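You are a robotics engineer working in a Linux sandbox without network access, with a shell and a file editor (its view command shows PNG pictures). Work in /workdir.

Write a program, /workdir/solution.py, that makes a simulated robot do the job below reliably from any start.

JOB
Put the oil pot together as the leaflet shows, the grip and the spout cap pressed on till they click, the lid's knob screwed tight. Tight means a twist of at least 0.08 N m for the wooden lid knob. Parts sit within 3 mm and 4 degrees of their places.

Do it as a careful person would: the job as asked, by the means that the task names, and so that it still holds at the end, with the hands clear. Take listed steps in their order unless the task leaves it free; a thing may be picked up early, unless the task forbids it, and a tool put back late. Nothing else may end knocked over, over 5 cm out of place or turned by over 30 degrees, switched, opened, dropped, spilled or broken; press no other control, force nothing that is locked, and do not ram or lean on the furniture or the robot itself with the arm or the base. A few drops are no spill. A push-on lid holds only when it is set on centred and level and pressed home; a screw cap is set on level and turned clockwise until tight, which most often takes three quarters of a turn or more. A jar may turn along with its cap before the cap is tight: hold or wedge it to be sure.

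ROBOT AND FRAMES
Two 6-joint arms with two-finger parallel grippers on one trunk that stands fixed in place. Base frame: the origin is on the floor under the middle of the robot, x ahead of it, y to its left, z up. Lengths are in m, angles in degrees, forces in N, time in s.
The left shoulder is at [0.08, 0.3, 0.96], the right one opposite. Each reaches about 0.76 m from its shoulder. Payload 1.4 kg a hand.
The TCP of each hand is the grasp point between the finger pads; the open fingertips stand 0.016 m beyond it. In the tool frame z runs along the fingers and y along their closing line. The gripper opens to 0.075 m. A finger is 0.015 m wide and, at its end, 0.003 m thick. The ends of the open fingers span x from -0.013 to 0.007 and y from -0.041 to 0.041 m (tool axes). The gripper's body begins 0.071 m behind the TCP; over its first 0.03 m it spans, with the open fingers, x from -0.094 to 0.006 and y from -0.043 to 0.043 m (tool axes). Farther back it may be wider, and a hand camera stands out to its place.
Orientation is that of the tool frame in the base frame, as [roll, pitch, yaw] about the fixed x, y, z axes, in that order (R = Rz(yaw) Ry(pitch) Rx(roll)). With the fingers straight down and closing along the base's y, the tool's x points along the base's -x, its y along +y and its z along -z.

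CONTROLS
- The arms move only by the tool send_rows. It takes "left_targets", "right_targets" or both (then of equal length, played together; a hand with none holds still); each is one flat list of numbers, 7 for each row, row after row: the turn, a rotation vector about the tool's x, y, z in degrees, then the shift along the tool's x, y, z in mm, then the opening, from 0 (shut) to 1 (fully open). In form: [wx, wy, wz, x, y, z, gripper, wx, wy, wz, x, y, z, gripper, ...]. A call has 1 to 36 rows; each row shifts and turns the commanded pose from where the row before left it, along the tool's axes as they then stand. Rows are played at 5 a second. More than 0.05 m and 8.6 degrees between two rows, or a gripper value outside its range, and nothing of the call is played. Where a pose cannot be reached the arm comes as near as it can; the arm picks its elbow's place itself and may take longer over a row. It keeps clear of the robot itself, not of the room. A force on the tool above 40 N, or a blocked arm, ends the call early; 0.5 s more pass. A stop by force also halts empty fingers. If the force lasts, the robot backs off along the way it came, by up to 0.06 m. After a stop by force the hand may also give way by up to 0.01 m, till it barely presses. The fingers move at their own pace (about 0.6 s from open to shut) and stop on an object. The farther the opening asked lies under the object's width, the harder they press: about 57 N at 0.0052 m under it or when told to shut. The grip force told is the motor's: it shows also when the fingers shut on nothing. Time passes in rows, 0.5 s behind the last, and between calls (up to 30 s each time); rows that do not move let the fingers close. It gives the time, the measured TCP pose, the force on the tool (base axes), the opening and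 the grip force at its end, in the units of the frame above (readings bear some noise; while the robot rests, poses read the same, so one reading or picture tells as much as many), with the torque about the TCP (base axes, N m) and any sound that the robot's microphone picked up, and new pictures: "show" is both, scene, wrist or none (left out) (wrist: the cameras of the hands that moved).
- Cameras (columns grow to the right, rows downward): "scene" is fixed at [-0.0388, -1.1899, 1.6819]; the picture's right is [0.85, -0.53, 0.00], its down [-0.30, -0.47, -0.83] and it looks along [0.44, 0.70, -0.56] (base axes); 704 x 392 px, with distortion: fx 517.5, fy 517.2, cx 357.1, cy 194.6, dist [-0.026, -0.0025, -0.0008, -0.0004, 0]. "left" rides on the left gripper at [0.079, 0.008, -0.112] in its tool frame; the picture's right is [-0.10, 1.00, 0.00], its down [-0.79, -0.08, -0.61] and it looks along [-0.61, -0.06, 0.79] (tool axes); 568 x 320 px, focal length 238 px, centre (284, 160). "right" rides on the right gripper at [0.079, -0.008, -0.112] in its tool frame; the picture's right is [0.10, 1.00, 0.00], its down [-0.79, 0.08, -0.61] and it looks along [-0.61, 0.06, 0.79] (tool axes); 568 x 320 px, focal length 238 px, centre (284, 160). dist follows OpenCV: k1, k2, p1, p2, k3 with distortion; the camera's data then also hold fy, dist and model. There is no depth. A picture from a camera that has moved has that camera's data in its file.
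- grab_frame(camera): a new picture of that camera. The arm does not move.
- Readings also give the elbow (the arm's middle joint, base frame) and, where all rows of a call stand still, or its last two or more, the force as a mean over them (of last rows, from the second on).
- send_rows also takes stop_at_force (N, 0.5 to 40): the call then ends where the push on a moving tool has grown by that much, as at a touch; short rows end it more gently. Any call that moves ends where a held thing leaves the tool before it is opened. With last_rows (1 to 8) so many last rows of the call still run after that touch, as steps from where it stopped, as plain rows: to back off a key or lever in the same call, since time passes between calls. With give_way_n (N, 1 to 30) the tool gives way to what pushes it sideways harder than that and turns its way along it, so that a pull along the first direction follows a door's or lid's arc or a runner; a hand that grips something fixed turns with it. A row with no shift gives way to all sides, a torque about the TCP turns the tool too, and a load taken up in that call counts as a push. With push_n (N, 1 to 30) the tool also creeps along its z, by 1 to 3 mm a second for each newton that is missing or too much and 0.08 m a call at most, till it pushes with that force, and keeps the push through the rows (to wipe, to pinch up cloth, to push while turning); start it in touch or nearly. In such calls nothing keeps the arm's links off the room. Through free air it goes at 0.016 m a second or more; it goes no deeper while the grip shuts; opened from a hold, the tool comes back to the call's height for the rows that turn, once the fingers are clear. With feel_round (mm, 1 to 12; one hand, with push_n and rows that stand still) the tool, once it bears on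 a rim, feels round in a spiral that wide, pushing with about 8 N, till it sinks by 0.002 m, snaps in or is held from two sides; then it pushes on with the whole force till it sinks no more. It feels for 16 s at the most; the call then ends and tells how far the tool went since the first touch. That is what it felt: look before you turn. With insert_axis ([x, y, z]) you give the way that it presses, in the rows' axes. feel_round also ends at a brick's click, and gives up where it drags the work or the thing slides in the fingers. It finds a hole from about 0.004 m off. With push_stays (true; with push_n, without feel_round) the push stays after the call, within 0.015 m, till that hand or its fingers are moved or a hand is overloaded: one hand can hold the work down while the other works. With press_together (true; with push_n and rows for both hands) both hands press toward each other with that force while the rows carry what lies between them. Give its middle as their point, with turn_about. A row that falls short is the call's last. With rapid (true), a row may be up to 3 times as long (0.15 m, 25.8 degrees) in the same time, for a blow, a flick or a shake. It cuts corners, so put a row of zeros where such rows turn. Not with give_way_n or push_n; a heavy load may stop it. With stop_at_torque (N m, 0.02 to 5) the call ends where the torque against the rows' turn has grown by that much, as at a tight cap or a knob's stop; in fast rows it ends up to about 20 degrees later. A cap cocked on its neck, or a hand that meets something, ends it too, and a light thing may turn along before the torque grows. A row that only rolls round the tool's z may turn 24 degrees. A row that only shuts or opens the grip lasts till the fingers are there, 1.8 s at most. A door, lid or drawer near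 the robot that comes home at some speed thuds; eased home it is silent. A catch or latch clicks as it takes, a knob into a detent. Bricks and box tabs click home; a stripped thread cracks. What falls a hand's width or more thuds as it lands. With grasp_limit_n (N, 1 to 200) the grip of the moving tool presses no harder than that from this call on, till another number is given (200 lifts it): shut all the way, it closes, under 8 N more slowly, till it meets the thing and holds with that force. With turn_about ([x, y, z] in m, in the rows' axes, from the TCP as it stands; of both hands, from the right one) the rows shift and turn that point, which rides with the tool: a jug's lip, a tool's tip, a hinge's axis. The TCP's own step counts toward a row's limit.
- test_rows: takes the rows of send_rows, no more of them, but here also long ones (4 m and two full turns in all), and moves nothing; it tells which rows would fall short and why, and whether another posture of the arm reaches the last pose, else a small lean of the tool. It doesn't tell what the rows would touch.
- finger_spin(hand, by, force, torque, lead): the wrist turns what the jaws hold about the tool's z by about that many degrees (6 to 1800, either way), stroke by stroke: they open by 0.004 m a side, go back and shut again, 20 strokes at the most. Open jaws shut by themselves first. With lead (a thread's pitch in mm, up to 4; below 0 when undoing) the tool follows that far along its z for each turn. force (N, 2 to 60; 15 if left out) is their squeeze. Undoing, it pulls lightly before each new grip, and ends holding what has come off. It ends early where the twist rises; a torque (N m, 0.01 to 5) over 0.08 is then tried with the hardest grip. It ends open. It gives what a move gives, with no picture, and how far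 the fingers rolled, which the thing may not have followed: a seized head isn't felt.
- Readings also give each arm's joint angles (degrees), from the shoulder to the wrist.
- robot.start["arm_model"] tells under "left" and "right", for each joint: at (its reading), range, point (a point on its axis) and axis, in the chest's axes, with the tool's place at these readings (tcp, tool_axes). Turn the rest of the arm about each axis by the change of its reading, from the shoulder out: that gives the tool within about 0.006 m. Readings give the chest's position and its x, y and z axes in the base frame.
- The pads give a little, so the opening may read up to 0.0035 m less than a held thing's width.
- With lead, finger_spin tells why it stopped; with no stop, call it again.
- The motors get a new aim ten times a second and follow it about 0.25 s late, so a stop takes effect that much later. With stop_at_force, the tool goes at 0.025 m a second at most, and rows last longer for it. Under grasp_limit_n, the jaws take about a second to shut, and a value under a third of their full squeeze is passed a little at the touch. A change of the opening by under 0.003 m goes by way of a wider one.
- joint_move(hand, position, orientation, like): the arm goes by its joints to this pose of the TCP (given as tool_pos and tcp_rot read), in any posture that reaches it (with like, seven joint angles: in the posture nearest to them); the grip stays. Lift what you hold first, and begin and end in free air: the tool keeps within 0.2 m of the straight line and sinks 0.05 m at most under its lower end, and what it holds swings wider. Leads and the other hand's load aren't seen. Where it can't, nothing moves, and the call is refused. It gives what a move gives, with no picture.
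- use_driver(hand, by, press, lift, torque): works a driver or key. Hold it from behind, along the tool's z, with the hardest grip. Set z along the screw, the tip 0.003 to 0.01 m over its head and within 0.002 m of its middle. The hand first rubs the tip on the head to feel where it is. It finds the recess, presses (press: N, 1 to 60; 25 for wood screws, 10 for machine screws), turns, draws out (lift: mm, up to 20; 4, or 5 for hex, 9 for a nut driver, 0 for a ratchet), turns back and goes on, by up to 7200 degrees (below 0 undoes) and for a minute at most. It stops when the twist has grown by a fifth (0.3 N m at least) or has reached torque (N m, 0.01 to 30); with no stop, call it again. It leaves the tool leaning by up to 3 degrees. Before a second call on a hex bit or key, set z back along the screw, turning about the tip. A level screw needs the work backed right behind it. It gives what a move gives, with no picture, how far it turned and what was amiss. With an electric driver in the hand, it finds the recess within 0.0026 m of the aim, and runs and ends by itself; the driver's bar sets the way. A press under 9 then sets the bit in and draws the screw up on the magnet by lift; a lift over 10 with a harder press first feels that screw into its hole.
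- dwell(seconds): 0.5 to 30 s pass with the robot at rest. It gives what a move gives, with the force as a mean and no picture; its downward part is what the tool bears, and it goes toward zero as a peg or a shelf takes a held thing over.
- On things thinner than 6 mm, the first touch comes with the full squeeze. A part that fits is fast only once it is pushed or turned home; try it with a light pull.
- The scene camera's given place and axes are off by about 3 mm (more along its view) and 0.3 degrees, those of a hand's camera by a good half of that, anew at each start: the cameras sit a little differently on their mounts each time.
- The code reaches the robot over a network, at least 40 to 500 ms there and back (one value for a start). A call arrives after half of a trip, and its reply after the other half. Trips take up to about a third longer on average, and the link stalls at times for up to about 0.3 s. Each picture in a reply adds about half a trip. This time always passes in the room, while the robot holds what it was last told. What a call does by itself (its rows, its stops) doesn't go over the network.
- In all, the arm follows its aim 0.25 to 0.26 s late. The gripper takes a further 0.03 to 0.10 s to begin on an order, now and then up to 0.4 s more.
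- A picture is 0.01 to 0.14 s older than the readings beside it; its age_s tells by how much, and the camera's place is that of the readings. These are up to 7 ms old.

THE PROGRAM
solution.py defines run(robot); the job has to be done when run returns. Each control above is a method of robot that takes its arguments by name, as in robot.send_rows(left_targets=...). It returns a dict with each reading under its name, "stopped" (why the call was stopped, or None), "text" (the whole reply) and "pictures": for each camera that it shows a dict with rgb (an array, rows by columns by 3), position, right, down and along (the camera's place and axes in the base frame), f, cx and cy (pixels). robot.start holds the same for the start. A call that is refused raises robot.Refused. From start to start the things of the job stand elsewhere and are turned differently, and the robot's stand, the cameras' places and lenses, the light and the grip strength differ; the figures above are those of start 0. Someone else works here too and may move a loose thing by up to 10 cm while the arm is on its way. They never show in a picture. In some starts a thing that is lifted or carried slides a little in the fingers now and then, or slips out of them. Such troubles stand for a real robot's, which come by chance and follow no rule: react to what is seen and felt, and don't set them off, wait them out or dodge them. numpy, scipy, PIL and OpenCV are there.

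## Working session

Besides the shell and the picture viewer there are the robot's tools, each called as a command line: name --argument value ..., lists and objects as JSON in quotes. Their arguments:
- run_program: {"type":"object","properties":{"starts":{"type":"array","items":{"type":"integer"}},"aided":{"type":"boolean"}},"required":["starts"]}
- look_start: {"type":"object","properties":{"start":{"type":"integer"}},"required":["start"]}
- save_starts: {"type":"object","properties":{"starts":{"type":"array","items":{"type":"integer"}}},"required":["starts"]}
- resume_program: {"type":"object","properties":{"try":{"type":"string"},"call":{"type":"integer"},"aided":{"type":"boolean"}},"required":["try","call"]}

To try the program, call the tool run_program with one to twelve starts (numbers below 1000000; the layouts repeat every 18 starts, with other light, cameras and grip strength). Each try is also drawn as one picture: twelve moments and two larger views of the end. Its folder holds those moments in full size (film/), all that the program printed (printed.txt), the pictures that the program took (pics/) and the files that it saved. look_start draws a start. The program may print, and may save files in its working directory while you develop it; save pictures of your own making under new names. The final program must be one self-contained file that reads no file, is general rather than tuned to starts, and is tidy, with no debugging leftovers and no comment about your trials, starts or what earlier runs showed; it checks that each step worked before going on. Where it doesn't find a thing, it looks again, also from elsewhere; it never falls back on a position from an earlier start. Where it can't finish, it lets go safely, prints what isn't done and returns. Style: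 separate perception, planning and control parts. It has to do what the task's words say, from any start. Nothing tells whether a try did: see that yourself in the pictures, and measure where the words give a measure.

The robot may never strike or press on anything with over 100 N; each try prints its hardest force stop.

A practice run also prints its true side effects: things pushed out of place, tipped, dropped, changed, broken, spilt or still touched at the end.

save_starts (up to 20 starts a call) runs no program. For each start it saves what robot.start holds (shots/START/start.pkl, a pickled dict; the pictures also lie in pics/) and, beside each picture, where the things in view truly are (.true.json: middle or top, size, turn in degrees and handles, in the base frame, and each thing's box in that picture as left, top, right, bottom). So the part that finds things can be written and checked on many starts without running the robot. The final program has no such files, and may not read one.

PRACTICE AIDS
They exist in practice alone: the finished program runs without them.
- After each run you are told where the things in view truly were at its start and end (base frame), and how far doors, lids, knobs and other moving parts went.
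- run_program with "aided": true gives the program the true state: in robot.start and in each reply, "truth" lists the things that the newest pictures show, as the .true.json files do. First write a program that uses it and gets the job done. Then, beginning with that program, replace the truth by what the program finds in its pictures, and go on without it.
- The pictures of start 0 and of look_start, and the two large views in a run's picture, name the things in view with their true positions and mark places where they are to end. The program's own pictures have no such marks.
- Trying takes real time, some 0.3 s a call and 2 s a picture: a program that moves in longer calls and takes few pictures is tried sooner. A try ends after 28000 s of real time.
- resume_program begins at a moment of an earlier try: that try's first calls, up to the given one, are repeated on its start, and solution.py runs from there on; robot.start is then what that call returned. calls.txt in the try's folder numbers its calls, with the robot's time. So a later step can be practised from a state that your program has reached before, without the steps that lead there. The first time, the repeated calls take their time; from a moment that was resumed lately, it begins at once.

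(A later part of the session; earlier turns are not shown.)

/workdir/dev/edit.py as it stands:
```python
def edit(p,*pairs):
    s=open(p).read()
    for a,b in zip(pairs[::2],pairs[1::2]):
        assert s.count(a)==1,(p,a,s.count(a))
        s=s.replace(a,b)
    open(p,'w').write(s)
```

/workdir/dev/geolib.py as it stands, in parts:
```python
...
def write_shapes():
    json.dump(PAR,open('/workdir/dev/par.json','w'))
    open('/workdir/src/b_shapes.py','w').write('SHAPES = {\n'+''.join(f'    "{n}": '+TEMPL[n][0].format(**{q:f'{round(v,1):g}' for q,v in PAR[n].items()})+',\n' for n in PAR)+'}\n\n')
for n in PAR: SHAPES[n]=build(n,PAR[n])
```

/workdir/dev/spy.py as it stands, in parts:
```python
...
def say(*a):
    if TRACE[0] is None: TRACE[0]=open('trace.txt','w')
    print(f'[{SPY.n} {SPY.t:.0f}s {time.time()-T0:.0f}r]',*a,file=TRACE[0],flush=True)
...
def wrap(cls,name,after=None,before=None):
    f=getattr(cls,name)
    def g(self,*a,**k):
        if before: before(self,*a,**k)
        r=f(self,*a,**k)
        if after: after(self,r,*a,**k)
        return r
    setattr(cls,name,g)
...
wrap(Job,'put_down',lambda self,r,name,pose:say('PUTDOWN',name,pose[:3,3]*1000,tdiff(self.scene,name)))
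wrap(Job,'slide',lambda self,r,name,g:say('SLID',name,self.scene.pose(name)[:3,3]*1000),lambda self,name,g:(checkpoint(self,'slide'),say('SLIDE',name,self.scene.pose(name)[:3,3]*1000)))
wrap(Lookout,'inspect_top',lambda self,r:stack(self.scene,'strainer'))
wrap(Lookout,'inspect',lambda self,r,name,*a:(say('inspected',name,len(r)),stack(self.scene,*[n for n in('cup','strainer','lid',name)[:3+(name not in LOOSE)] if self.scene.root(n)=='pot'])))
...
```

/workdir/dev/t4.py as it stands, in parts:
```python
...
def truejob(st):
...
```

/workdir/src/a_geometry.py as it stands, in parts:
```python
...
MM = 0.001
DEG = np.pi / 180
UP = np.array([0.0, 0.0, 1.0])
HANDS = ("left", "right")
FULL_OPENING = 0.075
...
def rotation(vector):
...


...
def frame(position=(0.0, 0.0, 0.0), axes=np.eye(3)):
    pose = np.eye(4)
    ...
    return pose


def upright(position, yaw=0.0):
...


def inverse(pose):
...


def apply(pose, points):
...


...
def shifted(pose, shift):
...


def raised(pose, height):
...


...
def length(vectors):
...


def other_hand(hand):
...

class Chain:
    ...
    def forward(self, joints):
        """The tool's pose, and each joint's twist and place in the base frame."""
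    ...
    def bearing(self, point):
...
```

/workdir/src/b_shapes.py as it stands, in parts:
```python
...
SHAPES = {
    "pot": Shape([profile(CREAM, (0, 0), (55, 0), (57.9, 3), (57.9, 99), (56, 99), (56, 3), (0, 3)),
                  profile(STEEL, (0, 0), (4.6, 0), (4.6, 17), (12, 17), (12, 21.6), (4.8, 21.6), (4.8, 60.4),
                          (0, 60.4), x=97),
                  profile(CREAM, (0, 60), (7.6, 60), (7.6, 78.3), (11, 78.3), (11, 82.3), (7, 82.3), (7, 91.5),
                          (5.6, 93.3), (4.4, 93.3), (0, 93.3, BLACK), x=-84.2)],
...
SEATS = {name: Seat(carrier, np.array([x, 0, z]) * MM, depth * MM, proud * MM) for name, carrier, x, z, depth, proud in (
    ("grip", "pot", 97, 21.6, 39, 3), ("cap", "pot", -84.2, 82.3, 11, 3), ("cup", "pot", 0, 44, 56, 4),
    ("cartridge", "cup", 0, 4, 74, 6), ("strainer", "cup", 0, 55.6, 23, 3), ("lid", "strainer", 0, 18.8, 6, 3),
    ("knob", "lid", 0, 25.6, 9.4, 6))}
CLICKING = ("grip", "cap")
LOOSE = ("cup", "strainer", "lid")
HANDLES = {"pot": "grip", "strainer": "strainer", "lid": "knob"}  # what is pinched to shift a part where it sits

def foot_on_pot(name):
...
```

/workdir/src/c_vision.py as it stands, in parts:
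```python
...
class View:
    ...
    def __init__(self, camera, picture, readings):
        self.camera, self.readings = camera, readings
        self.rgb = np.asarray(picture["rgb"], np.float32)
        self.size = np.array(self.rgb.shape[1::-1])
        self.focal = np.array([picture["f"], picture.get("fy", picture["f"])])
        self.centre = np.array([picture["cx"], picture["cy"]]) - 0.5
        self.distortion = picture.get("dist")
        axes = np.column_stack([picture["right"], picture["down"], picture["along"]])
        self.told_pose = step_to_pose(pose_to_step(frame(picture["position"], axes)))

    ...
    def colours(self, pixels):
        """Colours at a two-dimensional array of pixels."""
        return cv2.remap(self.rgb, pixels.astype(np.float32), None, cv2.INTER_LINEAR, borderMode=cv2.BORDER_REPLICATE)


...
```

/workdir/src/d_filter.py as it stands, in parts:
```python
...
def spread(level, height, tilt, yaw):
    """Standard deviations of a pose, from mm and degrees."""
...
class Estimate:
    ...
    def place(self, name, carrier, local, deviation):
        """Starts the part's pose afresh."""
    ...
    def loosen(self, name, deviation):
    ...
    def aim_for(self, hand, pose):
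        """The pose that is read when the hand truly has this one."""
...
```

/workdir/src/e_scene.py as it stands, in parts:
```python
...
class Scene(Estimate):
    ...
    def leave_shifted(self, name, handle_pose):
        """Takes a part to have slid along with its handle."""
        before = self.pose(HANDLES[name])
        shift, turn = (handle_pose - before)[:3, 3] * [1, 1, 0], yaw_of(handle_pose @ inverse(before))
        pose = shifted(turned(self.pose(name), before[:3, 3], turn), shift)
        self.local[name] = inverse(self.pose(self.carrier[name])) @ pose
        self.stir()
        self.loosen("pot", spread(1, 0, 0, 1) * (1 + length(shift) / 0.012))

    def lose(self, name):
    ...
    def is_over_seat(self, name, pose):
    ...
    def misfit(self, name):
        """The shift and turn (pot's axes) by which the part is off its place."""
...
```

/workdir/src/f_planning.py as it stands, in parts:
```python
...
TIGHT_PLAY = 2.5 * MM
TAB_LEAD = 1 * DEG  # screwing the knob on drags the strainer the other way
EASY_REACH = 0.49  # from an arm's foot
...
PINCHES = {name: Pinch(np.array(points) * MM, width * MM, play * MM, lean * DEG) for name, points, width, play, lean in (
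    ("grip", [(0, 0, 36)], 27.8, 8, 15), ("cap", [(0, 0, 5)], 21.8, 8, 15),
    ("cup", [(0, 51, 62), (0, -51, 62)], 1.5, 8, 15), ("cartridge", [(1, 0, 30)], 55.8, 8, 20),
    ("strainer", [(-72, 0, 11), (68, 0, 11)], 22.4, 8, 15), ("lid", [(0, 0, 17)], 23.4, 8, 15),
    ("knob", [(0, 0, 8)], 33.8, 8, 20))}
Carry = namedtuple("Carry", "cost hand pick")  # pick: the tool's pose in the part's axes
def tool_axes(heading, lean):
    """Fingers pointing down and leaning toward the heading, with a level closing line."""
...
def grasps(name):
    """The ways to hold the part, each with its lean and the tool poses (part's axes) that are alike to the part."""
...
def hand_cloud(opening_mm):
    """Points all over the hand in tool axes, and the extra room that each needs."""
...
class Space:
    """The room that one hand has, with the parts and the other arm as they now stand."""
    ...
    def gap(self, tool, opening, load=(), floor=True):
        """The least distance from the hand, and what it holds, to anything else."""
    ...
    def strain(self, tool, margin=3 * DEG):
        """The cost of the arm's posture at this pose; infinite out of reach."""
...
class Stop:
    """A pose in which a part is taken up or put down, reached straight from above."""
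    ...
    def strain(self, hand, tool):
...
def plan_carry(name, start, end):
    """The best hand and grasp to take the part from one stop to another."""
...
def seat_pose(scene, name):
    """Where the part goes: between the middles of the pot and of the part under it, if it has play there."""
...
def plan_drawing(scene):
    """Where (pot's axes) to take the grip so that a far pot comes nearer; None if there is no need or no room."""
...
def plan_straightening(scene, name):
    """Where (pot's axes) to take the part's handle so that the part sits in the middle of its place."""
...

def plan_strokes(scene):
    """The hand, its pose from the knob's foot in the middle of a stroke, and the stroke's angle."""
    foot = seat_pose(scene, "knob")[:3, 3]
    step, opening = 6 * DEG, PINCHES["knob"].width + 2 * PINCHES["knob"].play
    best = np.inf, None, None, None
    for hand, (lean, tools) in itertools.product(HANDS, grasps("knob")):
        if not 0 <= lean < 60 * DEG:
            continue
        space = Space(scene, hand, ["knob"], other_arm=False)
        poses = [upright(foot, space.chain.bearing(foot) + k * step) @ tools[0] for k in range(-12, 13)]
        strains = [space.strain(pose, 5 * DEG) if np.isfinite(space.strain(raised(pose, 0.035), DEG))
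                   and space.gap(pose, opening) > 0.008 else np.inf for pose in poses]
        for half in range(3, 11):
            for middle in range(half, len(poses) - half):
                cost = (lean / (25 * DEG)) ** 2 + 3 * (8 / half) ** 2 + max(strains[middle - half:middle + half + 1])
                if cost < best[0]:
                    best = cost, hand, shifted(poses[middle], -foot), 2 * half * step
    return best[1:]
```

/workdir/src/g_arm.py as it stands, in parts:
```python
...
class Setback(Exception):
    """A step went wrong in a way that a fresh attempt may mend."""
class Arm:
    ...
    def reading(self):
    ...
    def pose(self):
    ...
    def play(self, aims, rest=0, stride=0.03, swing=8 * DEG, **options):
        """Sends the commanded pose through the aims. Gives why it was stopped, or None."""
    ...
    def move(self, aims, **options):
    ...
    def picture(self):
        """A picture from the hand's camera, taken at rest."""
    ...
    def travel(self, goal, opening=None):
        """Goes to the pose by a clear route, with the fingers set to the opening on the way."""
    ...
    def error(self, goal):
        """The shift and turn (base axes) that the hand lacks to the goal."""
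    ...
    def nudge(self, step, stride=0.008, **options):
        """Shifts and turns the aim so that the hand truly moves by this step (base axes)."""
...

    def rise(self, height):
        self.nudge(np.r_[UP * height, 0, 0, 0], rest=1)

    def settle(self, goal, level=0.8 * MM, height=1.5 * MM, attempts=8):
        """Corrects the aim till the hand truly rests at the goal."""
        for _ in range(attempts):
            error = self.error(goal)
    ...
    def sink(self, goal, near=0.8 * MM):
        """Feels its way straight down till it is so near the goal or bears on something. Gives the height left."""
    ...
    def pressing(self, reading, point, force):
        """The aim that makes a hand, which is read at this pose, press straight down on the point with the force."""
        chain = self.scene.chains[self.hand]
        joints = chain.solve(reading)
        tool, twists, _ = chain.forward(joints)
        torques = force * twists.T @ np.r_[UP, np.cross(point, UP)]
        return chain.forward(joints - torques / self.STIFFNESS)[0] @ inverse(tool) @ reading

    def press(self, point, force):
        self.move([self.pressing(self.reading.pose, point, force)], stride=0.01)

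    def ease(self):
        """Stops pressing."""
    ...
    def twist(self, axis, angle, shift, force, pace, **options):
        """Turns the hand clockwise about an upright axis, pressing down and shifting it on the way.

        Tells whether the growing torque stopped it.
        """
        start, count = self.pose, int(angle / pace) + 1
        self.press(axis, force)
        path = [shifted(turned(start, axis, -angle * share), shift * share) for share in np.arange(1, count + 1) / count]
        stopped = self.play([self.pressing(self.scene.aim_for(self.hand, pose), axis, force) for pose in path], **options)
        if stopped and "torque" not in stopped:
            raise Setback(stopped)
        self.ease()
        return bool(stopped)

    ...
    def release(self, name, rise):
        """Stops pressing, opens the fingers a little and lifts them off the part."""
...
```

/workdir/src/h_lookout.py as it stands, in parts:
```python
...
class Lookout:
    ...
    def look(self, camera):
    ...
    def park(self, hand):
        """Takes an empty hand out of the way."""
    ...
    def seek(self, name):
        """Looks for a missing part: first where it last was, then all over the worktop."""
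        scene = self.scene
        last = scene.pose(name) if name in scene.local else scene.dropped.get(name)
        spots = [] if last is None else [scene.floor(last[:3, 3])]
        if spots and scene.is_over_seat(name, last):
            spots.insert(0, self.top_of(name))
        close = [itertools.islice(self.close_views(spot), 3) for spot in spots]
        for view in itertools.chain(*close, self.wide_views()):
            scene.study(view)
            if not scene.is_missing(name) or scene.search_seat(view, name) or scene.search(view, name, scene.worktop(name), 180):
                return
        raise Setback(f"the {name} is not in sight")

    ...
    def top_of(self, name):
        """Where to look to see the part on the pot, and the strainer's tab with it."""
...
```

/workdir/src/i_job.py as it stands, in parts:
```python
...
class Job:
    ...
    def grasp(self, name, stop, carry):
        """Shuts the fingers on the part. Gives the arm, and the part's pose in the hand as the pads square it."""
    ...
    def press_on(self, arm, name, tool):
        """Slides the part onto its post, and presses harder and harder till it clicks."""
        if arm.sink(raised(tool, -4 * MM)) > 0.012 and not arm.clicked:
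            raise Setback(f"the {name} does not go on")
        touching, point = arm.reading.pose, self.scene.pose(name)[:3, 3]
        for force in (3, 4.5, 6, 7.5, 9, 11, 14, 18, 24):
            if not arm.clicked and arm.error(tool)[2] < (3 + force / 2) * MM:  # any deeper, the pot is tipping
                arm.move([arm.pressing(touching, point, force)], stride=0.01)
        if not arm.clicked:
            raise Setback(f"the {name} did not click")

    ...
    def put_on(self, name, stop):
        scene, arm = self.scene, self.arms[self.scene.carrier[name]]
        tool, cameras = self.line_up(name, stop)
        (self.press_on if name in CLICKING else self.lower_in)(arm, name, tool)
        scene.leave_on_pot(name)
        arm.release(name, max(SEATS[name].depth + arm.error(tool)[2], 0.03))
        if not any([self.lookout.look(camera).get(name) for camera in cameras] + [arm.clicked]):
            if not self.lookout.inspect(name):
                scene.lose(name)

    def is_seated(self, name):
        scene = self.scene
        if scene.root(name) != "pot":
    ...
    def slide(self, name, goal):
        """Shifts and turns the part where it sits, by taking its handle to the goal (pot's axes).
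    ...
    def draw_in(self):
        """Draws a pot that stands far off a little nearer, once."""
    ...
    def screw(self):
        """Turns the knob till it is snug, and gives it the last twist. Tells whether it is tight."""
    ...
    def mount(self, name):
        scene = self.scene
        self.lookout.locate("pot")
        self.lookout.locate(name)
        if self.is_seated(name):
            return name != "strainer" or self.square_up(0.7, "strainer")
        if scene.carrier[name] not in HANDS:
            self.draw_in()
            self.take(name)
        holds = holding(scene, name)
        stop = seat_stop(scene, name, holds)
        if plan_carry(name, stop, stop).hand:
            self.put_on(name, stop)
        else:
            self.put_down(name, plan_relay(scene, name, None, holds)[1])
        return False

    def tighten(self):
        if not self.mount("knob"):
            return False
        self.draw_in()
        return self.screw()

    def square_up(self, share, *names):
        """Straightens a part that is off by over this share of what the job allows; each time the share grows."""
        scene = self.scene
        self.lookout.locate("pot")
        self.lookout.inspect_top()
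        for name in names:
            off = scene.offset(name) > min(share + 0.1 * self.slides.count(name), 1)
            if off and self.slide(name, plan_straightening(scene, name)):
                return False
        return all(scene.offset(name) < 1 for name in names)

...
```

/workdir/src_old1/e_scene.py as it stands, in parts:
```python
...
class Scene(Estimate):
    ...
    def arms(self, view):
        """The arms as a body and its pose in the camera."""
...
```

```bash
cd /workdir && cat dev/t4.py; cat dev/dry.py; cat dev/edit.py; ls shots; ls dev
```

```text
exec(open('/workdir/dev/off.py').read())
import json
class R:
    Refused=KeyboardInterrupt
    def __init__(s,S): s.start=S
def truejob(st):
    S=pickle.load(open(f'/workdir/shots/{st}/start.pkl','rb'))
    tr=[]
    for f in glob.glob(f'/workdir/shots/{st}/pics/*.true.json'): tr+=json.load(open(f))['things']
    if st==1:
        for r in load('007_start1'): tr+=r.get('truth') or []
    TP=truths([{'truth':tr}]); b=[x for x in tr if 'green prep' in x['name']]
    job=Job(R(S)); E=job.scene
    if not b or 'pot' not in TP: return None
    E.board=np.array(b[0]['centre'][:2])+np.array([[-.11,-.4],[.11,.4]])
    E.is_missing=lambda n:False
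    for n,T in TP.items(): E.place(n,None,T,spread(1,1,1,1))
    return job
if __name__=='__main__':
  for st in [int(a) for a in sys.argv[1:]] or range(18):
    job=truejob(st); t=time.time()
    if job is None: print(st,'no truth'); continue
    E=job.scene; p=E.pose('pot')
    msg=f"{st:2d} pot {p[0,3]:.2f} {p[1,3]:5.2f} {yaw_of(p)/DEG:4.0f} r {min(length((p[:3,3]-E.chains[h].base)[:2]) for h in HANDS):.2f}"
    drawn=False
    for n in list(SEATS)+['screw']:
        g=None if drawn else plan_drawing(E)
        if g is not None:
            drawn=True; stop=Stop(E,'grip',E.pose('grip'),0.05,0.008); c=plan_carry('grip',stop,stop)
            E.leave_shifted('pot',E.pose('pot')@g); msg+=f" DRAW{((E.pose('pot')-p)[:2,3]*1000).round()}{c.hand}/{c.cost:.1f}"
        if n=='screw': break
        if n in E.local:
            stop,c=plan_taking(E,n); direct=plan_carry(n,stop,seat_stop(E,n)).hand
            msg+=f" {n[:4]}:"+('-------' if c.hand is None else f"{c.hand[0]}{180-tilt_of(c.pick)/DEG:2.0f}/{c.cost:3.1f}")+('' if direct else "via")
        else: msg+=f" {n[:4]}:   ?   "
        E.place(n,SEATS[n].carrier,frame(SEATS[n].foot),spread(1,1,1,1))
    h,s0,sw=plan_strokes(E); stop=Stop(E,'strainer',E.pose('strainer'),0.03,0.008); c=plan_carry('strainer',stop,stop)
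    stop=Stop(E,'knob',E.pose('knob'),0.03,0.008); c2=plan_carry('knob',stop,stop)
    msg+=f" screw {h} {180-tilt_of(s0)/DEG:.0f} {sw/DEG:.0f} tab {c.hand} {c.cost:.1f} lid {c2.hand}"
    print(msg,round(time.time()-t,1),flush=True)
# dry run with a perfect kinematic robot and no pictures
exec(open('/workdir/dev/t4.py').read().split("if __name__")[0])
os.makedirs('/tmp/dry',exist_ok=True); os.chdir('/tmp/dry')
class V:
    def __init__(s,c): s.camera=c
View=V
def _add(self,camera,picture): self.views.append(V(camera)); return self.views[-1]
def _study(self,view):
    for n in self.local: self.doubts[n]=0
    return {n:True for n in self.local if self.is_tracked(n)}
Scene.add_view=_add; Scene.study=_study
Scene.find_turn=lambda self,n,v:is_plain(10,1,1,1); Scene.find_lie=lambda self,n,v:True; Scene.recent_views=lambda self,n:[]
def _survey(self):
    for h,a in self.arms.items(): a.follow([rest_pose(self.scene.chains[h])])
    return True
Lookout.survey=_survey
exec(open('/workdir/dev/spy.py').read()); keep=lambda *a:0; TRACE[0]=open('/tmp/dry/trace.txt','w')
class Fake:
    class Refused(Exception): pass
    def __init__(s,S): s.start=S; s.r={k:v for k,v in S.items() if k!='pictures'}; s.P={h:read_hand(S,h).pose for h in HANDS}; s.C={h:Chain(S,h) for h in HANDS}; s.tw=0; s.pics=0
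    def grab_frame(s,camera): return dict(s.r,pictures={camera:0})
    def send_rows(s,**k):
        r=s.r=dict(s.r,text='',stopped=None,pictures={h:0 for h in HANDS}); s.pics+='show' in k
        for h in HANDS:
            if h+'_targets' not in k: continue
            for row in np.reshape(k[h+'_targets'],(-1,7)):
                assert length(row[:3])<8.6 and length(row[3:6])<50 and 0<=row[6]<=1,row
                s.P[h]=s.P[h]@step_to_pose(np.r_[row[3:6]*MM,row[:3]*DEG]); r['time_s']+=.2
            r['time_s']+=.7; P=s.P[h]; sc=SPY.job.scene
            r[h+'_tool_pos']=P[:3,3].copy(); r[h+'_tcp_rot']=Rotation.from_matrix(P[:3,:3]).as_euler('xyz',degrees=True)
            r[h+'_joint angles']=np.insert(s.C[h].solve(P)/DEG,2,0); r[h+'_gripper_width']=row[6]*.075 or WIDTH[0]
        if any(f.name=='press_on' for f in traceback.extract_stack()) and not any(f.name=='sink' for f in traceback.extract_stack()): r['text']='heard: snap'
        if 'stop_at_torque' in k:
            s.tw+=1
            if s.tw>9: r['stopped']='torque'; sc.turn('strainer',-2*DEG); sc.local['lid'][0,3]+=.004
        return r
WIDTH=[0]; wrap(Arm,'pinch',None,lambda self,n:WIDTH.__setitem__(0,PINCHES[n].width))
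for st in sys.argv[1:]:
    t=truejob(int(st)); S=pickle.load(open(f'/workdir/shots/{st}/start.pkl','rb')); SPY.robot=Fake(S); SPY.n=0
    job=SPY.job=Job(SPY); job.first=S; job.skip=0; job.step=-1; job.scene.board=t.scene.board
    for n in t.scene.local: job.scene.place(n,None,t.scene.local[n],U)
    job.run(); print(st,'calls',SPY.n,'pics',SPY.robot.pics,'time',SPY.t)
def edit(p,*pairs):
    s=open(p).read()
    for a,b in zip(pairs[::2],pairs[1::2]):
        assert s.count(a)==1,(p,a,s.count(a))
        s=s.replace(a,b)
    open(p,'w').write(s)
0
1
10
11
12
13
14
15
16
17
2
27
28
29
3
31
35
4
5
6
7
8
9
ba0.py
base0.py
boxfit.py
calls.py
dry.py
e1.py
e2.py
e3.py
e4.py
edit.py
em.py
fit0.py
fr.py
geo.py
geolib.py
jba.pkl
jba.py
kin.py
lm.py
off.py
ov.py
par.json
patch017.py
per.py
replay.py
resume.txt
spy.py
spy_old.py
stiff.py
sur.py
t1.py
t2.py
t3.py
t4.py
t5.py
t6.py
t7.py
x1.py
x2.py
x3.py
x4.py
```

```bash
cd /workdir && cp -r src src_018 && python - <<'E'
import re
exec(open('dev/edit.py').read())
edit('src/c_vision.py','''np.asarray(picture["rgb"], np.float32)''','''np.ascontiguousarray(picture["rgb"], np.uint8)''',
'''        return cv2.remap(self.rgb, pixels.astype(np.float32), None, cv2.INTER_LINEAR, borderMode=cv2.BORDER_REPLICATE)
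''','''        colours = cv2.remap(self.rgb, pixels.astype(np.float32), None, cv2.INTER_LINEAR, borderMode=cv2.BORDER_REPLICATE)
        return colours.astype(np.float32)
''')
edit('src/g_arm.py','''    def rise(self, height):
        self.nudge(np.r_[UP * height, 0, 0, 0], rest=1)
''','''    def rise(self, height):
        top = self.pose[2, 3] + height
        for _ in range(2):
            if top - self.pose[2, 3] > min(height / 2, 0.008):
                self.nudge(np.r_[UP * (top - self.pose[2, 3]), 0, 0, 0], rest=1)
''',
'''        """The aim that makes a hand, which is read at this pose, press straight down on the point with the force."""''',
'''        """The aim that makes a hand, which is read at this pose, bear on the point with the force (base axes)."""''',
'''        torques = force * twists.T @ np.r_[UP, np.cross(point, UP)]
        return chain.forward(joints - torques / self.STIFFNESS)[0] @ inverse(tool) @ reading
''','''        torques = twists.T @ np.r_[force, np.cross(point, force)]
        return chain.forward(joints + torques / self.STIFFNESS)[0] @ inverse(tool) @ reading
''','self.pressing(self.reading.pose, point, force)','self.pressing(self.reading.pose, point, -UP * force)',
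'''        stopped = self.play([self.pressing(self.scene.aim_for(self.hand, pose), axis, force) for pose in path], **options)
''','''        aims = [self.pressing(self.scene.aim_for(self.hand, pose), axis, -UP * force) for pose in path]
        stopped = self.play(aims, **options)
''')
edit('src/i_job.py','''        """Slides the part onto its post, and presses harder and harder till it clicks."""''',
'''        """Slides the part onto its post, and presses harder and harder till it clicks.

        The push slants toward the pot's foot, so that the pot does not tip.
        """''','''        for force in (3, 4.5, 6, 7.5, 9, 11, 14, 18, 24):
            if not arm.clicked and arm.error(tool)[2] < (3 + force / 2) * MM:  # any deeper, the pot is tipping
                arm.move([arm.pressing(touching, point, force)], stride=0.01)
''','''        slant = -UP - 0.3 * np.sign(SEATS[name].foot[0]) * self.scene.pose("pot")[:3, 0]
        for force in (3, 4.5, 6, 7.5, 9, 11, 13, 16):
            if not arm.clicked and length(arm.error(tool)[:3]) < (4 + force / 2) * MM:  # any farther, the pot is giving way
                arm.move([arm.pressing(touching, point, slant * force)], stride=0.01)
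''','''        (self.press_on if name in CLICKING else self.lower_in)(arm, name, tool)
''','''        try:
            (self.press_on if name in CLICKING else self.lower_in)(arm, name, tool)
        except Setback:
            if not arm.clicked:
                scene.loosen("pot", spread(3, 0, 0, 4))
                arm.ease()
                arm.rise(max(arm.error(tool)[2] + SEATS[name].depth, 0) + 0.018)
                raise
''')
s=open('src/i_job.py').read()
s=re.sub(r'    def draw_in\(self\):.*?\n\n(?=    # Screwing)','',s,flags=re.S)
s=s.replace('            self.draw_in()\n','').replace('''        if not self.mount("knob"):
            return False
        self.draw_in()
        return self.screw()''','''        return self.mount("knob") and self.screw()''')
open('src/i_job.py','w').write(s)
s=open('src/f_planning.py').read()
s=re.sub(r'def plan_drawing.*?\n\n\n','',s,flags=re.S)
s=re.sub(r'EASY_REACH = .*\nDRAW = .*\n','',s)
open('src/f_planning.py','w').write(s)
s=open('dev/t4.py').read()
s=re.sub(r"        g=None if drawn.*?(?=        if n=='screw')",'',s,flags=re.S)
open('dev/t4.py','w').write(s)
E
./mk.sh; cat dev/off.py | head -30; export OMP_NUM_THREADS=1; python dev/t4.py 0 1 2 3 4 5 6 7 8 27 28 11 12 31 14 15 16 17
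```

```text
import sys,pickle,glob,time,os
for f in sorted(glob.glob('/workdir/src/[a-z]_*.py')): exec(compile(open(f).read(),f,'exec'))
np.set_printoptions(suppress=True,linewidth=200,precision=2)
TN={'pot':'oil pot','cup':'filter cup','lid':'oil pot lid','strainer':'mesh strainer','cartridge':'charcoal cartridge','grip':'wooden grip','knob':'wooden lid knob','cap':'spout cap'}
def truepose(n,th):
    T=upright(th['centre'][:2]+[th['centre'][2]-th['size'][2]/2 if th.get('tilt') else th['foot_top_z'][0]],th['yaw']*DEG)
    return T@frame({'pot':[-0.007,0,0],'strainer':[0,0.0135,0]}.get(n,[0,0,0]))
def load(run): return pickle.load(open(f'/workdir/runs/{run}/log.pkl','rb'))
def truths(L):
    T={}
    for r in L:
        for th in r.get('truth') or []: T.setdefault(th['name'],th)
    return {n:truepose(n,T[t]) for n,t in TN.items() if t in T}
def overlay(view,placed,S=3,extra=[]):
    im=cv2.resize(view.rgb.astype(np.uint8),None,fx=S,fy=S,interpolation=cv2.INTER_CUBIC)
    for i,(sh,T) in enumerate(placed):
        if T[2,3]<0.03: continue
        e=visible_edges(view,sh,T,placed[:i]+placed[i+1:]+extra); e=select(e,view.shows(e.pixels))
        for p,t,g in zip(e.pixels,is_telling(e),e.ring):
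            cv2.circle(im,tuple(np.round(((p+.5)*S-.5)*16).astype(int)),14,(0,255,255) if g else (255,255,0) if t else (80,80,255),-1,cv2.LINE_AA,4)
    return im
def save(ims,out,cols=1):
    h=max(i.shape[0] for i in ims);w=max(i.shape[1] for i in ims); W=np.zeros((h*((len(ims)+cols-1)//cols),w*cols,3),np.uint8)
    for k,i in enumerate(ims): W[k//cols*h:k//cols*h+i.shape[0],k%cols*w:k%cols*w+i.shape[1]]=i
    cv2.imwrite('/workdir/pics/'+out,W[...,::-1])
 0 pot 0.52 -0.18  104 r 0.48 grip:r25/0.4 cap:r15/1.0 cup:r30/1.1 cart:r30/0.6 stra:r10/0.6via lid:r45/1.6 knob:r25/0.2 screw right 25 120 tab right 4.5 lid right 4.3
 1 pot 0.50  0.01  -91 r 0.52 grip:r20/0.3 cap:l35/1.8 cup:l30/1.0 cart:r30/0.8 stra:r20/0.4 lid:l30/0.5 knob:r35/0.6 screw left 35 96 tab left 0.9 lid left 4.2
 2 pot 0.43  0.00  -19 r 0.47 grip:l30/5.7 cap:l15/0.9 cup:l20/0.8 cart:r20/0.2 stra:r20/0.3 lid:l20/0.2 knob:r25/0.3 screw left 25 120 tab right 0.9 lid right 5.1
 3 pot 0.51 -0.01   71 r 0.54 grip:l30/0.5 cap:r15/1.1 cup:l35/1.3 cart:r30/1.0 stra:r45/5.8 lid:l35/0.8 knob:l35/0.6 screw right 40 96 tab None inf lid right 3.6
 4 pot 0.47 -0.13  178 r 0.44 grip:r20/0.3 cap:r25/1.1 cup:r30/1.1 cart:r20/0.2 stra:r10/0.8via lid:l40/1.5 knob:r25/0.2 screw right 15 120 tab left 2.2 lid right 4.5
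 5 pot 0.45 -0.05  -89 r 0.46 grip:r20/0.2 cap:l15/1.1 cup:l30/1.0 cart:r20/0.2 stra:r30/1.8via lid:l30/0.5 knob:r25/0.2 screw right 20 120 tab right 0.9 lid right 5.4
 6 pot 0.54 -0.04  178 r 0.55 grip:l25/0.4 cap:r45/3.2 cup:l40/1.7 cart:r35/1.0 stra:r15/0.3via lid:l40/1.2 knob:r35/0.5 screw right 40 96 tab left 4.7 lid right 3.9
 7 pot 0.50  0.05  -90 r 0.51 grip:r25/0.3 cap:l40/2.2 cup:l25/0.9 cart:r35/1.3 stra:r30/0.7 lid:l25/0.3 knob:r40/0.8 screw left 30 108 tab left 0.8 lid left 3.5
 8 pot 0.50 -0.14  -90 r 0.47 grip:r20/0.2 cap:r20/1.0 cup:r35/1.3 cart:r20/0.2 stra:r20/0.2 lid:l45/2.1 knob:r25/0.2 screw right 25 120 tab right 0.7 lid right 3.4
27 pot 0.40  0.05  -90 r 0.42 grip:r20/0.3 cap:l15/1.0 cup:l20/0.7 cart:r25/0.3 stra:r20/0.6 lid:l15/0.2 knob:r25/0.4 screw left 10 120 tab left 0.9 lid left 4.9
28 pot 0.58 -0.07  100 r 0.57 grip:r45/2.0 cap:r30/1.4 cup:l50/2.8 cart:r35/1.7 stra:r45/6.2 lid:l50/2.8 knob:r40/0.8 screw right 50 96 tab None inf lid right 3.0
11 pot 0.55  0.00  -90 r 0.57 grip:r30/0.5 cap:l30/1.3 cup:l40/1.7 cart:r40/1.8 stra:r30/0.6 lid:l40/1.2 knob:r40/0.8 screw right 50 96 tab left 0.9 lid left 3.1
12 pot 0.50 -0.10  -90 r 0.48 grip:r35/0.8 cap:l30/1.4 cup:r35/1.6 cart:r25/0.3 stra:r15/0.8via lid:l40/1.5 knob:r25/0.2 screw right 25 108 tab right 0.8 lid right 4.5
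31 pot 0.55 -0.05  -90 r 0.55 grip:r25/0.4 cap:l30/1.5 cup:l45/2.1 cart:r35/1.0 stra:r20/0.4 lid:l45/1.6 knob:r35/0.6 screw right 45 108 tab right 0.8 lid right 2.9
14 pot 0.50  0.01  -90 r 0.53 grip:r40/1.2 cap:r40/2.2 cup:l30/1.0 cart:l30/0.8 stra:r20/1.1 lid:l30/0.5 knob:r35/0.6 screw left 40 108 tab left 0.9 lid left 3.5
15 pot 0.49 -0.05  -89 r 0.50 grip:r40/1.6 cap:l20/1.2 cup:l35/1.3 cart:r25/0.3 stra:r 5/2.8 lid:l35/0.8 knob:r25/0.3 screw right 30 108 tab right 0.8 lid right 3.7
16 pot 0.54  0.04  -85 r 0.55 grip:l50/3.0 cap:l20/1.0 cup:l35/1.3 cart:r40/2.2 stra:r30/0.7 lid:l35/0.8 knob:l45/1.2 screw left 40 96 tab left 0.9 lid left 3.5
17 pot 0.43 -0.10   -3 r 0.42 grip:r25/0.4 cap:l25/1.2 cup:l30/1.2 cart:r25/0.3 stra:r15/2.1 lid:l30/0.7 knob:r20/0.2 screw right 10 120 tab right 1.4 lid right 4.7
```

```bash
cd /workdir && cat > dev/t8.py <<'E'
exec(open('/workdir/dev/t4.py').read().split("if __name__")[0])
for st in [int(a) for a in sys.argv[1:]]:
    job=truejob(st); E=job.scene
    for n in SEATS: E.place(n,SEATS[n].carrier,frame(SEATS[n].foot),spread(1,1,1,1))
    for yaw in (-8,-20,6):
        E.local['strainer']=upright(SEATS['strainer'].foot,yaw*DEG)
        way=-np.sign(yaw); S0=E.pose('strainer'); S1=E.pose('pot')@frame(foot_on_pot('strainer'))
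        res=[]; t=time.time()
        for hand in HANDS:
            sp=Space(E,hand,['strainer'],other_arm=False); sp2=Space(E,hand,other_arm=False)
            for opening,side in ((0,1),(75,1),(75,-1)):
              pts=hand_cloud(opening)[0]; pts=pts[(pts[:,2]>-0.01)&(pts[:,1]*side>=(-1 if opening==0 else 0))]
              for turn,lean,roll in itertools.product(range(-90,91,10),range(0,61,10),range(-40,41,10)):
                axes=tool_axes(sp.chain.bearing(S0[:3,3])+turn*DEG,lean*DEG)@rotation([0,0,roll*DEG])
                A=S0[:3,:3].T@axes; P=pts@A.T
                zlow=P[:,2].min(); cut=P[np.abs(P[:,2]-zlow-0.007)<0.003]; c=cut[(cut[:,0]*way).argmax()]
                tool=frame(np.array([-way*0.0112,-0.074,0.0237])-np.r_[c[:2],zlow+0.007],A)
                a=S0@shifted(tool,[-way*0.008,0,0]); b=S1@tool
                s=max(sp.strain(p) for p in (a,b,raised(a,0.025)))
                if np.isfinite(s):
                    g=min(sp.gap(p,opening*MM) for p in (a,b))
                    if g>0.003: res.append((round(s+3*max(1-g/0.012,0)**2,1),hand,opening,side,turn,lean,roll,round(g*1000),round(min(sp2.gap(raised(a,h),opening*MM) for h in (0,.005,.01,.02))*1000)))
        res.sort(); print(st,yaw,len(res),round(time.time()-t))
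        for k in ((0,1),(75,1),(75,-1)): print('   ',[tuple(map(str,r)) for r in res if r[2:4]==k][:2])
E
export OMP_NUM_THREADS=1; python dev/t8.py 3 28 2>&1 | tr -d "'"
```

```text
3 -8 542 11
    [(0.1, right, 0, 1, -10, 40, -20, 13, 8), (0.1, right, 0, 1, -10, 40, -10, 11, 8)]
    [(0.1, right, 75, 1, -20, 40, -40, 14, 8), (0.1, right, 75, 1, -20, 40, -30, 11, 8)]
    [(0.3, right, 75, -1, -10, 50, 40, 10, 8), (0.4, right, 75, -1, -10, 60, 40, 8, 7)]
3 -20 524 11
    [(0.1, right, 0, 1, -20, 40, -30, 12, 8), (0.1, right, 0, 1, -20, 40, -20, 14, 8)]
    [(0.1, right, 75, 1, -40, 40, -40, 12, 8), (0.1, right, 75, 1, -30, 40, -30, 12, 8)]
    [(0.3, right, 75, -1, -20, 50, 40, 10, 8), (0.4, right, 75, -1, -20, 60, 40, 9, 8)]
3 6 276 9
    [(0.4, left, 0, 1, -30, 50, 10, 10, 8), (0.4, left, 0, 1, -30, 50, 20, 12, 8)]
    [(0.1, right, 75, 1, 10, 50, 10, 12, 7), (0.2, right, 75, 1, 0, 40, 40, 12, 8)]
    [(0.2, left, 75, -1, 0, 40, -40, 13, 7), (0.2, left, 75, -1, 10, 40, -40, 11, 8)]
28 -8 76 4
    [(0.6, right, 0, 1, 20, 60, 40, 8, 7), (0.8, right, 0, 1, 20, 60, 30, 7, 8)]
    [(0.3, right, 75, 1, 0, 50, 30, 9, 7), (0.5, right, 75, 1, 10, 50, 40, 9, 7)]
    [(0.8, right, 75, -1, 30, 60, 40, 9, 8), (0.9, right, 75, -1, 0, 50, 40, 9, 6)]
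28 -20 81 4
    [(0.6, right, 0, 1, 10, 60, 40, 8, 8), (0.7, right, 0, 1, 10, 60, 30, 7, 8)]
    [(0.2, right, 75, 1, -10, 50, 30, 10, 7), (0.8, right, 75, 1, 0, 60, 40, 7, 6)]
    [(0.8, right, 75, -1, -20, 50, 30, 8, 7), (0.9, right, 75, -1, -20, 50, 40, 7, 7)]
28 6 79 5
    [(0.2, left, 0, 1, -10, 60, 20, 11, 8), (0.2, left, 0, 1, -10, 60, 30, 13, 8)]
    [(0.6, left, 75, 1, 0, 60, -40, 9, 8), (1.1, left, 75, 1, 10, 60, -40, 5, 7)]
    [(0.4, left, 75, -1, 20, 50, -40, 9, 7), (0.6, left, 75, -1, 0, 60, -40, 7, 8)]
```

```bash
cd /workdir && cat > dev/t9.py <<'E'
exec(open('/workdir/dev/t4.py').read().split("if __name")[0])
for st in [int(a) for a in sys.argv[1:]]:
  job=truejob(st); E=job.scene
  for n in SEATS: E.place(n,SEATS[n].carrier,frame(SEATS[n].foot),spread(1,1,1,1))
  for yaw in (-8,-20,6):
        E.local['strainer']=upright(SEATS['strainer'].foot,yaw*DEG)
        S0=E.pose('strainer'); S1=E.pose('pot')@frame(foot_on_pot('strainer'))
        res=[]; t=time.time()
        for hand in HANDS:
            sp=Space(E,hand,['strainer'],other_arm=False)
            for (lean,tools),roll,skew_ in itertools.product(grasps('strainer'),range(-40,41,10),(0,-10,10,-20,20)):
                c=np.array([0,-0.072,0.0237])
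                tool=frame(c,rotation([0,roll*DEG,0])@rotation([0,0,skew_*DEG]))@shifted(tools[0],-c)
                a=S0@tool;b=S1@tool
                s=max(sp.strain(p) for p in (a,b,raised(a,0.025)))
                if np.isfinite(s):
                    g=min(sp.gap(p,0.038) for p in (a,b))
                    if g>0.002: res.append((round(s+3*max(1-g/0.012,0)**2,1),hand,round(lean/DEG),roll,skew_,round(g*1000)))
        res.sort(); print(st,yaw,len(res),round(time.time()-t))
        for k in (0,10,20): print('   ',[tuple(map(str,r)) for r in res if abs(r[4])==k][:4])
E
export OMP_NUM_THREADS=1; python dev/t9.py 3 28 2>&1 | tr -d "'"
```

```text
3 -8 20 2
    [(2.0, right, 15, -30, 0, 3), (2.1, right, 20, -30, 0, 3), (2.2, right, 15, -40, 0, 2), (2.2, right, 20, -40, 0, 2)]
    [(1.2, right, 15, -40, 10, 5), (1.2, right, 20, -40, 10, 5), (1.3, right, 10, -40, 10, 5), (1.6, right, 20, -30, 10, 4)]
    []
3 -20 20 2
    [(2.0, right, 15, -30, 0, 3), (2.2, right, 15, -40, 0, 2), (2.2, right, 20, -40, 0, 2), (2.2, right, 20, -30, 0, 3)]
    [(1.2, right, 15, -40, 10, 5), (1.2, right, 20, -40, 10, 5), (1.3, right, 10, -40, 10, 5), (1.6, right, 20, -30, 10, 4)]
    []
3 6 15 2
    [(2.2, right, 15, -40, 0, 2), (2.2, right, 20, -40, 0, 2), (2.5, right, 20, -30, 0, 3), (3.7, right, 10, -40, 0, 2)]
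    [(1.2, right, 15, -40, 10, 5), (1.2, right, 20, -40, 10, 5), (1.6, right, 25, -30, 10, 4), (1.8, right, 20, -30, 10, 4)]
    []
28 -8 0 1
    []
    []
    []
28 -20 0 1
    []
    []
    []
28 6 0 1
    []
    []
    []
```

```bash
cd /workdir && python - <<'E'
import re
exec(open('dev/edit.py').read())
edit('src/b_shapes.py','''HANDLES = {"pot": "grip", "strainer": "strainer", "lid": "knob"}''','''HANDLES = {"strainer": "strainer", "lid": "knob"}''')
edit('src/e_scene.py','''        self.loosen("pot", spread(1, 0, 0, 1) * (1 + length(shift) / 0.012))
''','''        self.loosen("pot", spread(1.5, 0, 0, 1.5))
''')
edit('src/f_planning.py','''def plan_strokes(scene):''','''def plan_push(scene, way):
    """The hand, and its pose in the strainer's axes, with one fingertip set to push the tab that way along x."""
    pose, straight = scene.pose("strainer"), seat_pose(scene, "strainer")
    _, half_width, end, _, height = SHAPES["strainer"].plates[0]
    cloud = hand_cloud(round(FULL_OPENING / MM))[0]
    best = Carry(np.inf, None, None)
    for hand, side in itertools.product(HANDS, (-1, 1)):
        before, after = (Space(scene, hand, without, other_arm=False) for without in ([], ["strainer"]))
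        tip = cloud[(cloud[:, 2] > -0.01) & (cloud[:, 1] * side > 0)]
        for turn, lean, roll in itertools.product(range(-60, 61, 10), range(10, 61, 10), range(-40, 41, 10)):
            heading = before.chain.bearing(pose[:3, 3]) + turn * DEG
            axes = pose[:3, :3].T @ tool_axes(heading, lean * DEG) @ rotation(UP * roll * DEG)
            points = tip @ axes.T
            cut = points[np.abs(points[:, 2] - points[:, 2].min() - 7 * MM) < 2.5 * MM]
            touch = frame([-way * half_width, end + 8 * MM, height] - cut[(way * cut[:, 0]).argmax()], axes)
            start = pose @ shifted(touch, [-way * RUN_UP, 0, 0])
            cost = max(before.strain(tool) for tool in (raised(start, 0.025), start, straight @ touch))
            if cost < best.cost:
                gap = min(after.gap(straight @ touch, FULL_OPENING),
                          *(before.gap(raised(start, rise * MM), FULL_OPENING) for rise in (0, 6, 12, 18)))
                cost += 3 * max(1 - gap / RUN_UP, 0) ** 2 if gap > 3 * MM else np.inf
                best = min(best, Carry(cost, hand, touch), key=lambda carry: carry.cost)
    return best[1:]


def plan_strokes(scene):''','''TAB_LEAD = 1 * DEG''','''RUN_UP = 8 * MM
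TAB_LEAD = 1 * DEG''')
s=open('src/i_job.py').read()
s=re.sub(r'    def slide\(self, name, goal\):.*?(?=    # Screwing)','''    def slide(self, name):
        """Sets a part straight where it sits, pinching its handle. Tells whether a hand could get at that."""
        scene, handle = self.scene, HANDLES[name]
        stop = Stop(scene, handle, scene.pose(handle), 0.03, PINCHES[handle].play)
        carry = plan_carry(handle, stop, stop)
        if carry.hand is None:
            return False
        arm, hold = self.grasp(handle, stop, carry)
        try:
            tool = scene.pose("pot") @ plan_straightening(scene, name) @ inverse(hold)
            way = arm.error(tool)[:3] * [1, 1, 0]
            beyond = shifted(tool, way / length(way) * 1.5 * MM * (name == "lid"))  # takes the strainer along
            arm.nudge(0.9 * arm.error(beyond), stride=0.004)
            for goal in (beyond, tool):
                arm.settle(goal, 0.6 * MM)
        finally:
            scene.leave_shifted(name, arm.pose @ hold)
            arm.release(handle, stop.rise)
        return True

    def push_tab(self):
        """Turns the strainer straight by pushing its tab with one fingertip. Tells whether a hand could get at it."""
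        scene = self.scene
        way = -np.sign(scene.misfit("strainer")[5])
        hand, touch = plan_push(scene, way)
        if hand is None:
            return False
        arm, start = self.arms[hand], shifted(touch, [-way * RUN_UP, 0, 0])
        self.lookout.park(other_hand(hand))
        arm.travel(raised(scene.pose("strainer") @ start, 0.025), FULL_OPENING)
        self.lookout.look(hand)
        arm.settle(raised(scene.pose("strainer") @ start, 0.016), 1.5 * MM, 3 * MM)
        if arm.sink(scene.pose("strainer") @ start) > 3 * MM:
            raise Setback("the finger does not get beside the strainer's tab")
        straight = scene.pose("pot") @ frame(foot_on_pot("strainer") + [way * 1.5 * MM, 0, 0])  # it shifts by its play
        arm.nudge(0.8 * arm.error(straight @ touch), stride=0.003)
        arm.settle(straight @ touch, MM, 2.5 * MM, 4)
        scene.leave_shifted("strainer", straight)
        arm.nudge(arm.error(straight @ start))
        arm.rise(0.025)
        return True

''',s,flags=re.S)
open('src/i_job.py','w').write(s)
edit('src/i_job.py','''            if off and self.slide(name, plan_straightening(scene, name)):
                return False
''','''            if off and (self.slide(name) or name == "strainer" and self.push_tab()):
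                self.slides.append(name)
                return False
''')
edit('src/h_lookout.py','''        if spots and scene.is_over_seat(name, last):
            spots.insert(0, self.top_of(name))
''','''        if spots and name == "pot":
            spots = [apply(last, UP * SHAPES[name].height)]
        elif spots and scene.is_over_seat(name, last):
            spots.insert(0, self.top_of(name))
''')
edit('dev/spy.py',"lambda self,r,name,g:say('SLID',name,self.scene.pose(name)[:3,3]*1000),lambda self,name,g:(checkpoint","lambda self,r,name:say('SLID',r,name,self.scene.pose(name)[:3,3]*1000),lambda self,name:(checkpoint",
"wrap(Lookout,'inspect_top'","wrap(Job,'push_tab',lambda self,r:say('PUSHED',r))\nwrap(Lookout,'inspect_top'")
E
./mk.sh; export OMP_NUM_THREADS=1; time python dev/dry.py 28 3 1 2>&1 | grep -v Done; grep "PUSH\|SLID" /tmp/dry/trace.txt
```

```text
The oil pot is put together.
28 calls 377 pics 94 time 683.1000000000151
The oil pot is put together.
3 calls 379 pics 94 time 686.9000000000159
The oil pot is put together.
1 calls 379 pics 95 time 689.5000000000164
[328 579s 5r] SLIDE strainer [579.2 -67.9 887.6]
[328 579s 5r] SLID False strainer [579.2 -67.9 887.6]
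[341 602s 8r] PUSHED True
[350 627s 8r] SLIDE lid [578.5 -64.  906.4]
[367 654s 9r] SLID True lid [579.4 -68.3 906.4]
[329 577s 15r] SLIDE strainer [513.7  -5.6 887.6]
[329 577s 15r] SLID False strainer [513.7  -5.6 887.6]
[342 599s 20r] PUSHED True
[351 626s 21r] SLIDE lid [515.   -1.9 906.4]
[369 655s 21r] SLID True lid [513.8  -5.8 906.4]
[328 578s 27r] SLIDE strainer [496.1  14.  887.6]
[342 604s 28r] SLID True strainer [496.1  14.  887.6]
[351 629s 28r] SLIDE lid [496.1  11.1 906.4]
[369 658s 28r] SLID True lid [496.2  14.1 906.4]
real	0m28.828s
user	0m28.394s
sys	0m0.370s
```

save_starts --starts '[100,101,102,103,104,105,106,107,108,109,110,111,112,113,114,115,116,117,118,119]'

```text
shots/100: start.pkl, pics/000_scene.true.json, pics/000_right.true.json, pics/000_left.true.json
shots/101: start.pkl, pics/000_scene.true.json, pics/000_right.true.json, pics/000_left.true.json
shots/102: start.pkl, pics/000_scene.true.json, pics/000_right.true.json, pics/000_left.true.json
shots/103: start.pkl, pics/000_scene.true.json, pics/000_right.true.json, pics/000_left.true.json
shots/104: start.pkl, pics/000_scene.true.json, pics/000_right.true.json, pics/000_left.true.json
shots/105: start.pkl, pics/000_scene.true.json, pics/000_right.true.json, pics/000_left.true.json
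shots/106: start.pkl, pics/000_scene.true.json, pics/000_right.true.json, pics/000_left.true.json
shots/107: start.pkl, pics/000_scene.true.json, pics/000_right.true.json, pics/000_left.true.json
shots/108: start.pkl, pics/000_scene.true.json, pics/000_right.true.json, pics/000_left.true.json
shots/109: start.pkl, pics/000_scene.true.json, pics/000_right.true.json, pics/000_left.true.json
shots/110: start.pkl, pics/000_scene.true.json, pics/000_right.true.json, pics/000_left.true.json
shots/111: start.pkl, pics/000_scene.true.json, pics/000_right.true.json, pics/000_left.true.json
shots/112: start.pkl, pics/000_scene.true.json, pics/000_right.true.json, pics/000_left.true.json
shots/113: start.pkl, pics/000_scene.true.json, pics/000_right.true.json, pics/000_left.true.json
shots/114: start.pkl, pics/000_scene.true.json, pics/000_right.true.json, pics/000_left.true.json
shots/115: start.pkl, pics/000_scene.true.json, pics/000_right.true.json, pics/000_left.true.json
shots/116: start.pkl, pics/000_scene.true.json, pics/000_right.true.json, pics/000_left.true.json
shots/117: start.pkl, pics/000_scene.true.json, pics/000_right.true.json, pics/000_left.true.json
shots/118: start.pkl, pics/000_scene.true.json, pics/000_right.true.json, pics/000_left.true.json
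shots/119: start.pkl, pics/000_scene.true.json, pics/000_right.true.json, pics/000_left.true.json
```

save_starts --starts '[120,121,122,123,124,125,126,127,128,129,130,131,132,133,134,135,136,137,138,139]'

```text
shots/120: start.pkl, pics/000_scene.true.json, pics/000_right.true.json, pics/000_left.true.json
shots/121: start.pkl, pics/000_scene.true.json, pics/000_right.true.json, pics/000_left.true.json
shots/122: start.pkl, pics/000_scene.true.json, pics/000_right.true.json, pics/000_left.true.json
shots/123: start.pkl, pics/000_scene.true.json, pics/000_right.true.json, pics/000_left.true.json
shots/124: start.pkl, pics/000_scene.true.json, pics/000_right.true.json, pics/000_left.true.json
shots/125: start.pkl, pics/000_scene.true.json, pics/000_right.true.json, pics/000_left.true.json
shots/126: start.pkl, pics/000_scene.true.json, pics/000_right.true.json, pics/000_left.true.json
shots/127: start.pkl, pics/000_scene.true.json, pics/000_right.true.json, pics/000_left.true.json
shots/128: start.pkl, pics/000_scene.true.json, pics/000_right.true.json, pics/000_left.true.json
shots/129: start.pkl, pics/000_scene.true.json, pics/000_right.true.json, pics/000_left.true.json
shots/130: start.pkl, pics/000_scene.true.json, pics/000_right.true.json, pics/000_left.true.json
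shots/131: start.pkl, pics/000_scene.true.json, pics/000_right.true.json, pics/000_left.true.json
shots/132: start.pkl, pics/000_scene.true.json, pics/000_right.true.json, pics/000_left.true.json
shots/133: start.pkl, pics/000_scene.true.json, pics/000_right.true.json, pics/000_left.true.json
shots/134: start.pkl, pics/000_scene.true.json, pics/000_right.true.json, pics/000_left.true.json
shots/135: start.pkl, pics/000_scene.true.json, pics/000_right.true.json, pics/000_left.true.json
shots/136: start.pkl, pics/000_scene.true.json, pics/000_right.true.json, pics/000_left.true.json
shots/137: start.pkl, pics/000_scene.true.json, pics/000_right.true.json, pics/000_left.true.json
shots/138: start.pkl, pics/000_scene.true.json, pics/000_right.true.json, pics/000_left.true.json
shots/139: start.pkl, pics/000_scene.true.json, pics/000_right.true.json, pics/000_left.true.json
```

save_starts --starts '[140,141,142,143,144,145,146,147,148,149,150,151,152,153]'

```text
shots/140: start.pkl, pics/000_scene.true.json, pics/000_right.true.json, pics/000_left.true.json
shots/141: start.pkl, pics/000_scene.true.json, pics/000_right.true.json, pics/000_left.true.json
shots/142: start.pkl, pics/000_scene.true.json, pics/000_right.true.json, pics/000_left.true.json
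shots/143: start.pkl, pics/000_scene.true.json, pics/000_right.true.json, pics/000_left.true.json
shots/144: start.pkl, pics/000_scene.true.json, pics/000_right.true.json, pics/000_left.true.json
shots/145: start.pkl, pics/000_scene.true.json, pics/000_right.true.json, pics/000_left.true.json
shots/146: start.pkl, pics/000_scene.true.json, pics/000_right.true.json, pics/000_left.true.json
shots/147: start.pkl, pics/000_scene.true.json, pics/000_right.true.json, pics/000_left.true.json
shots/148: start.pkl, pics/000_scene.true.json, pics/000_right.true.json, pics/000_left.true.json
shots/149: start.pkl, pics/000_scene.true.json, pics/000_right.true.json, pics/000_left.true.json
shots/150: start.pkl, pics/000_scene.true.json, pics/000_right.true.json, pics/000_left.true.json
shots/151: start.pkl, pics/000_scene.true.json, pics/000_right.true.json, pics/000_left.true.json
shots/152: start.pkl, pics/000_scene.true.json, pics/000_right.true.json, pics/000_left.true.json
shots/153: start.pkl, pics/000_scene.true.json, pics/000_right.true.json, pics/000_left.true.json
```

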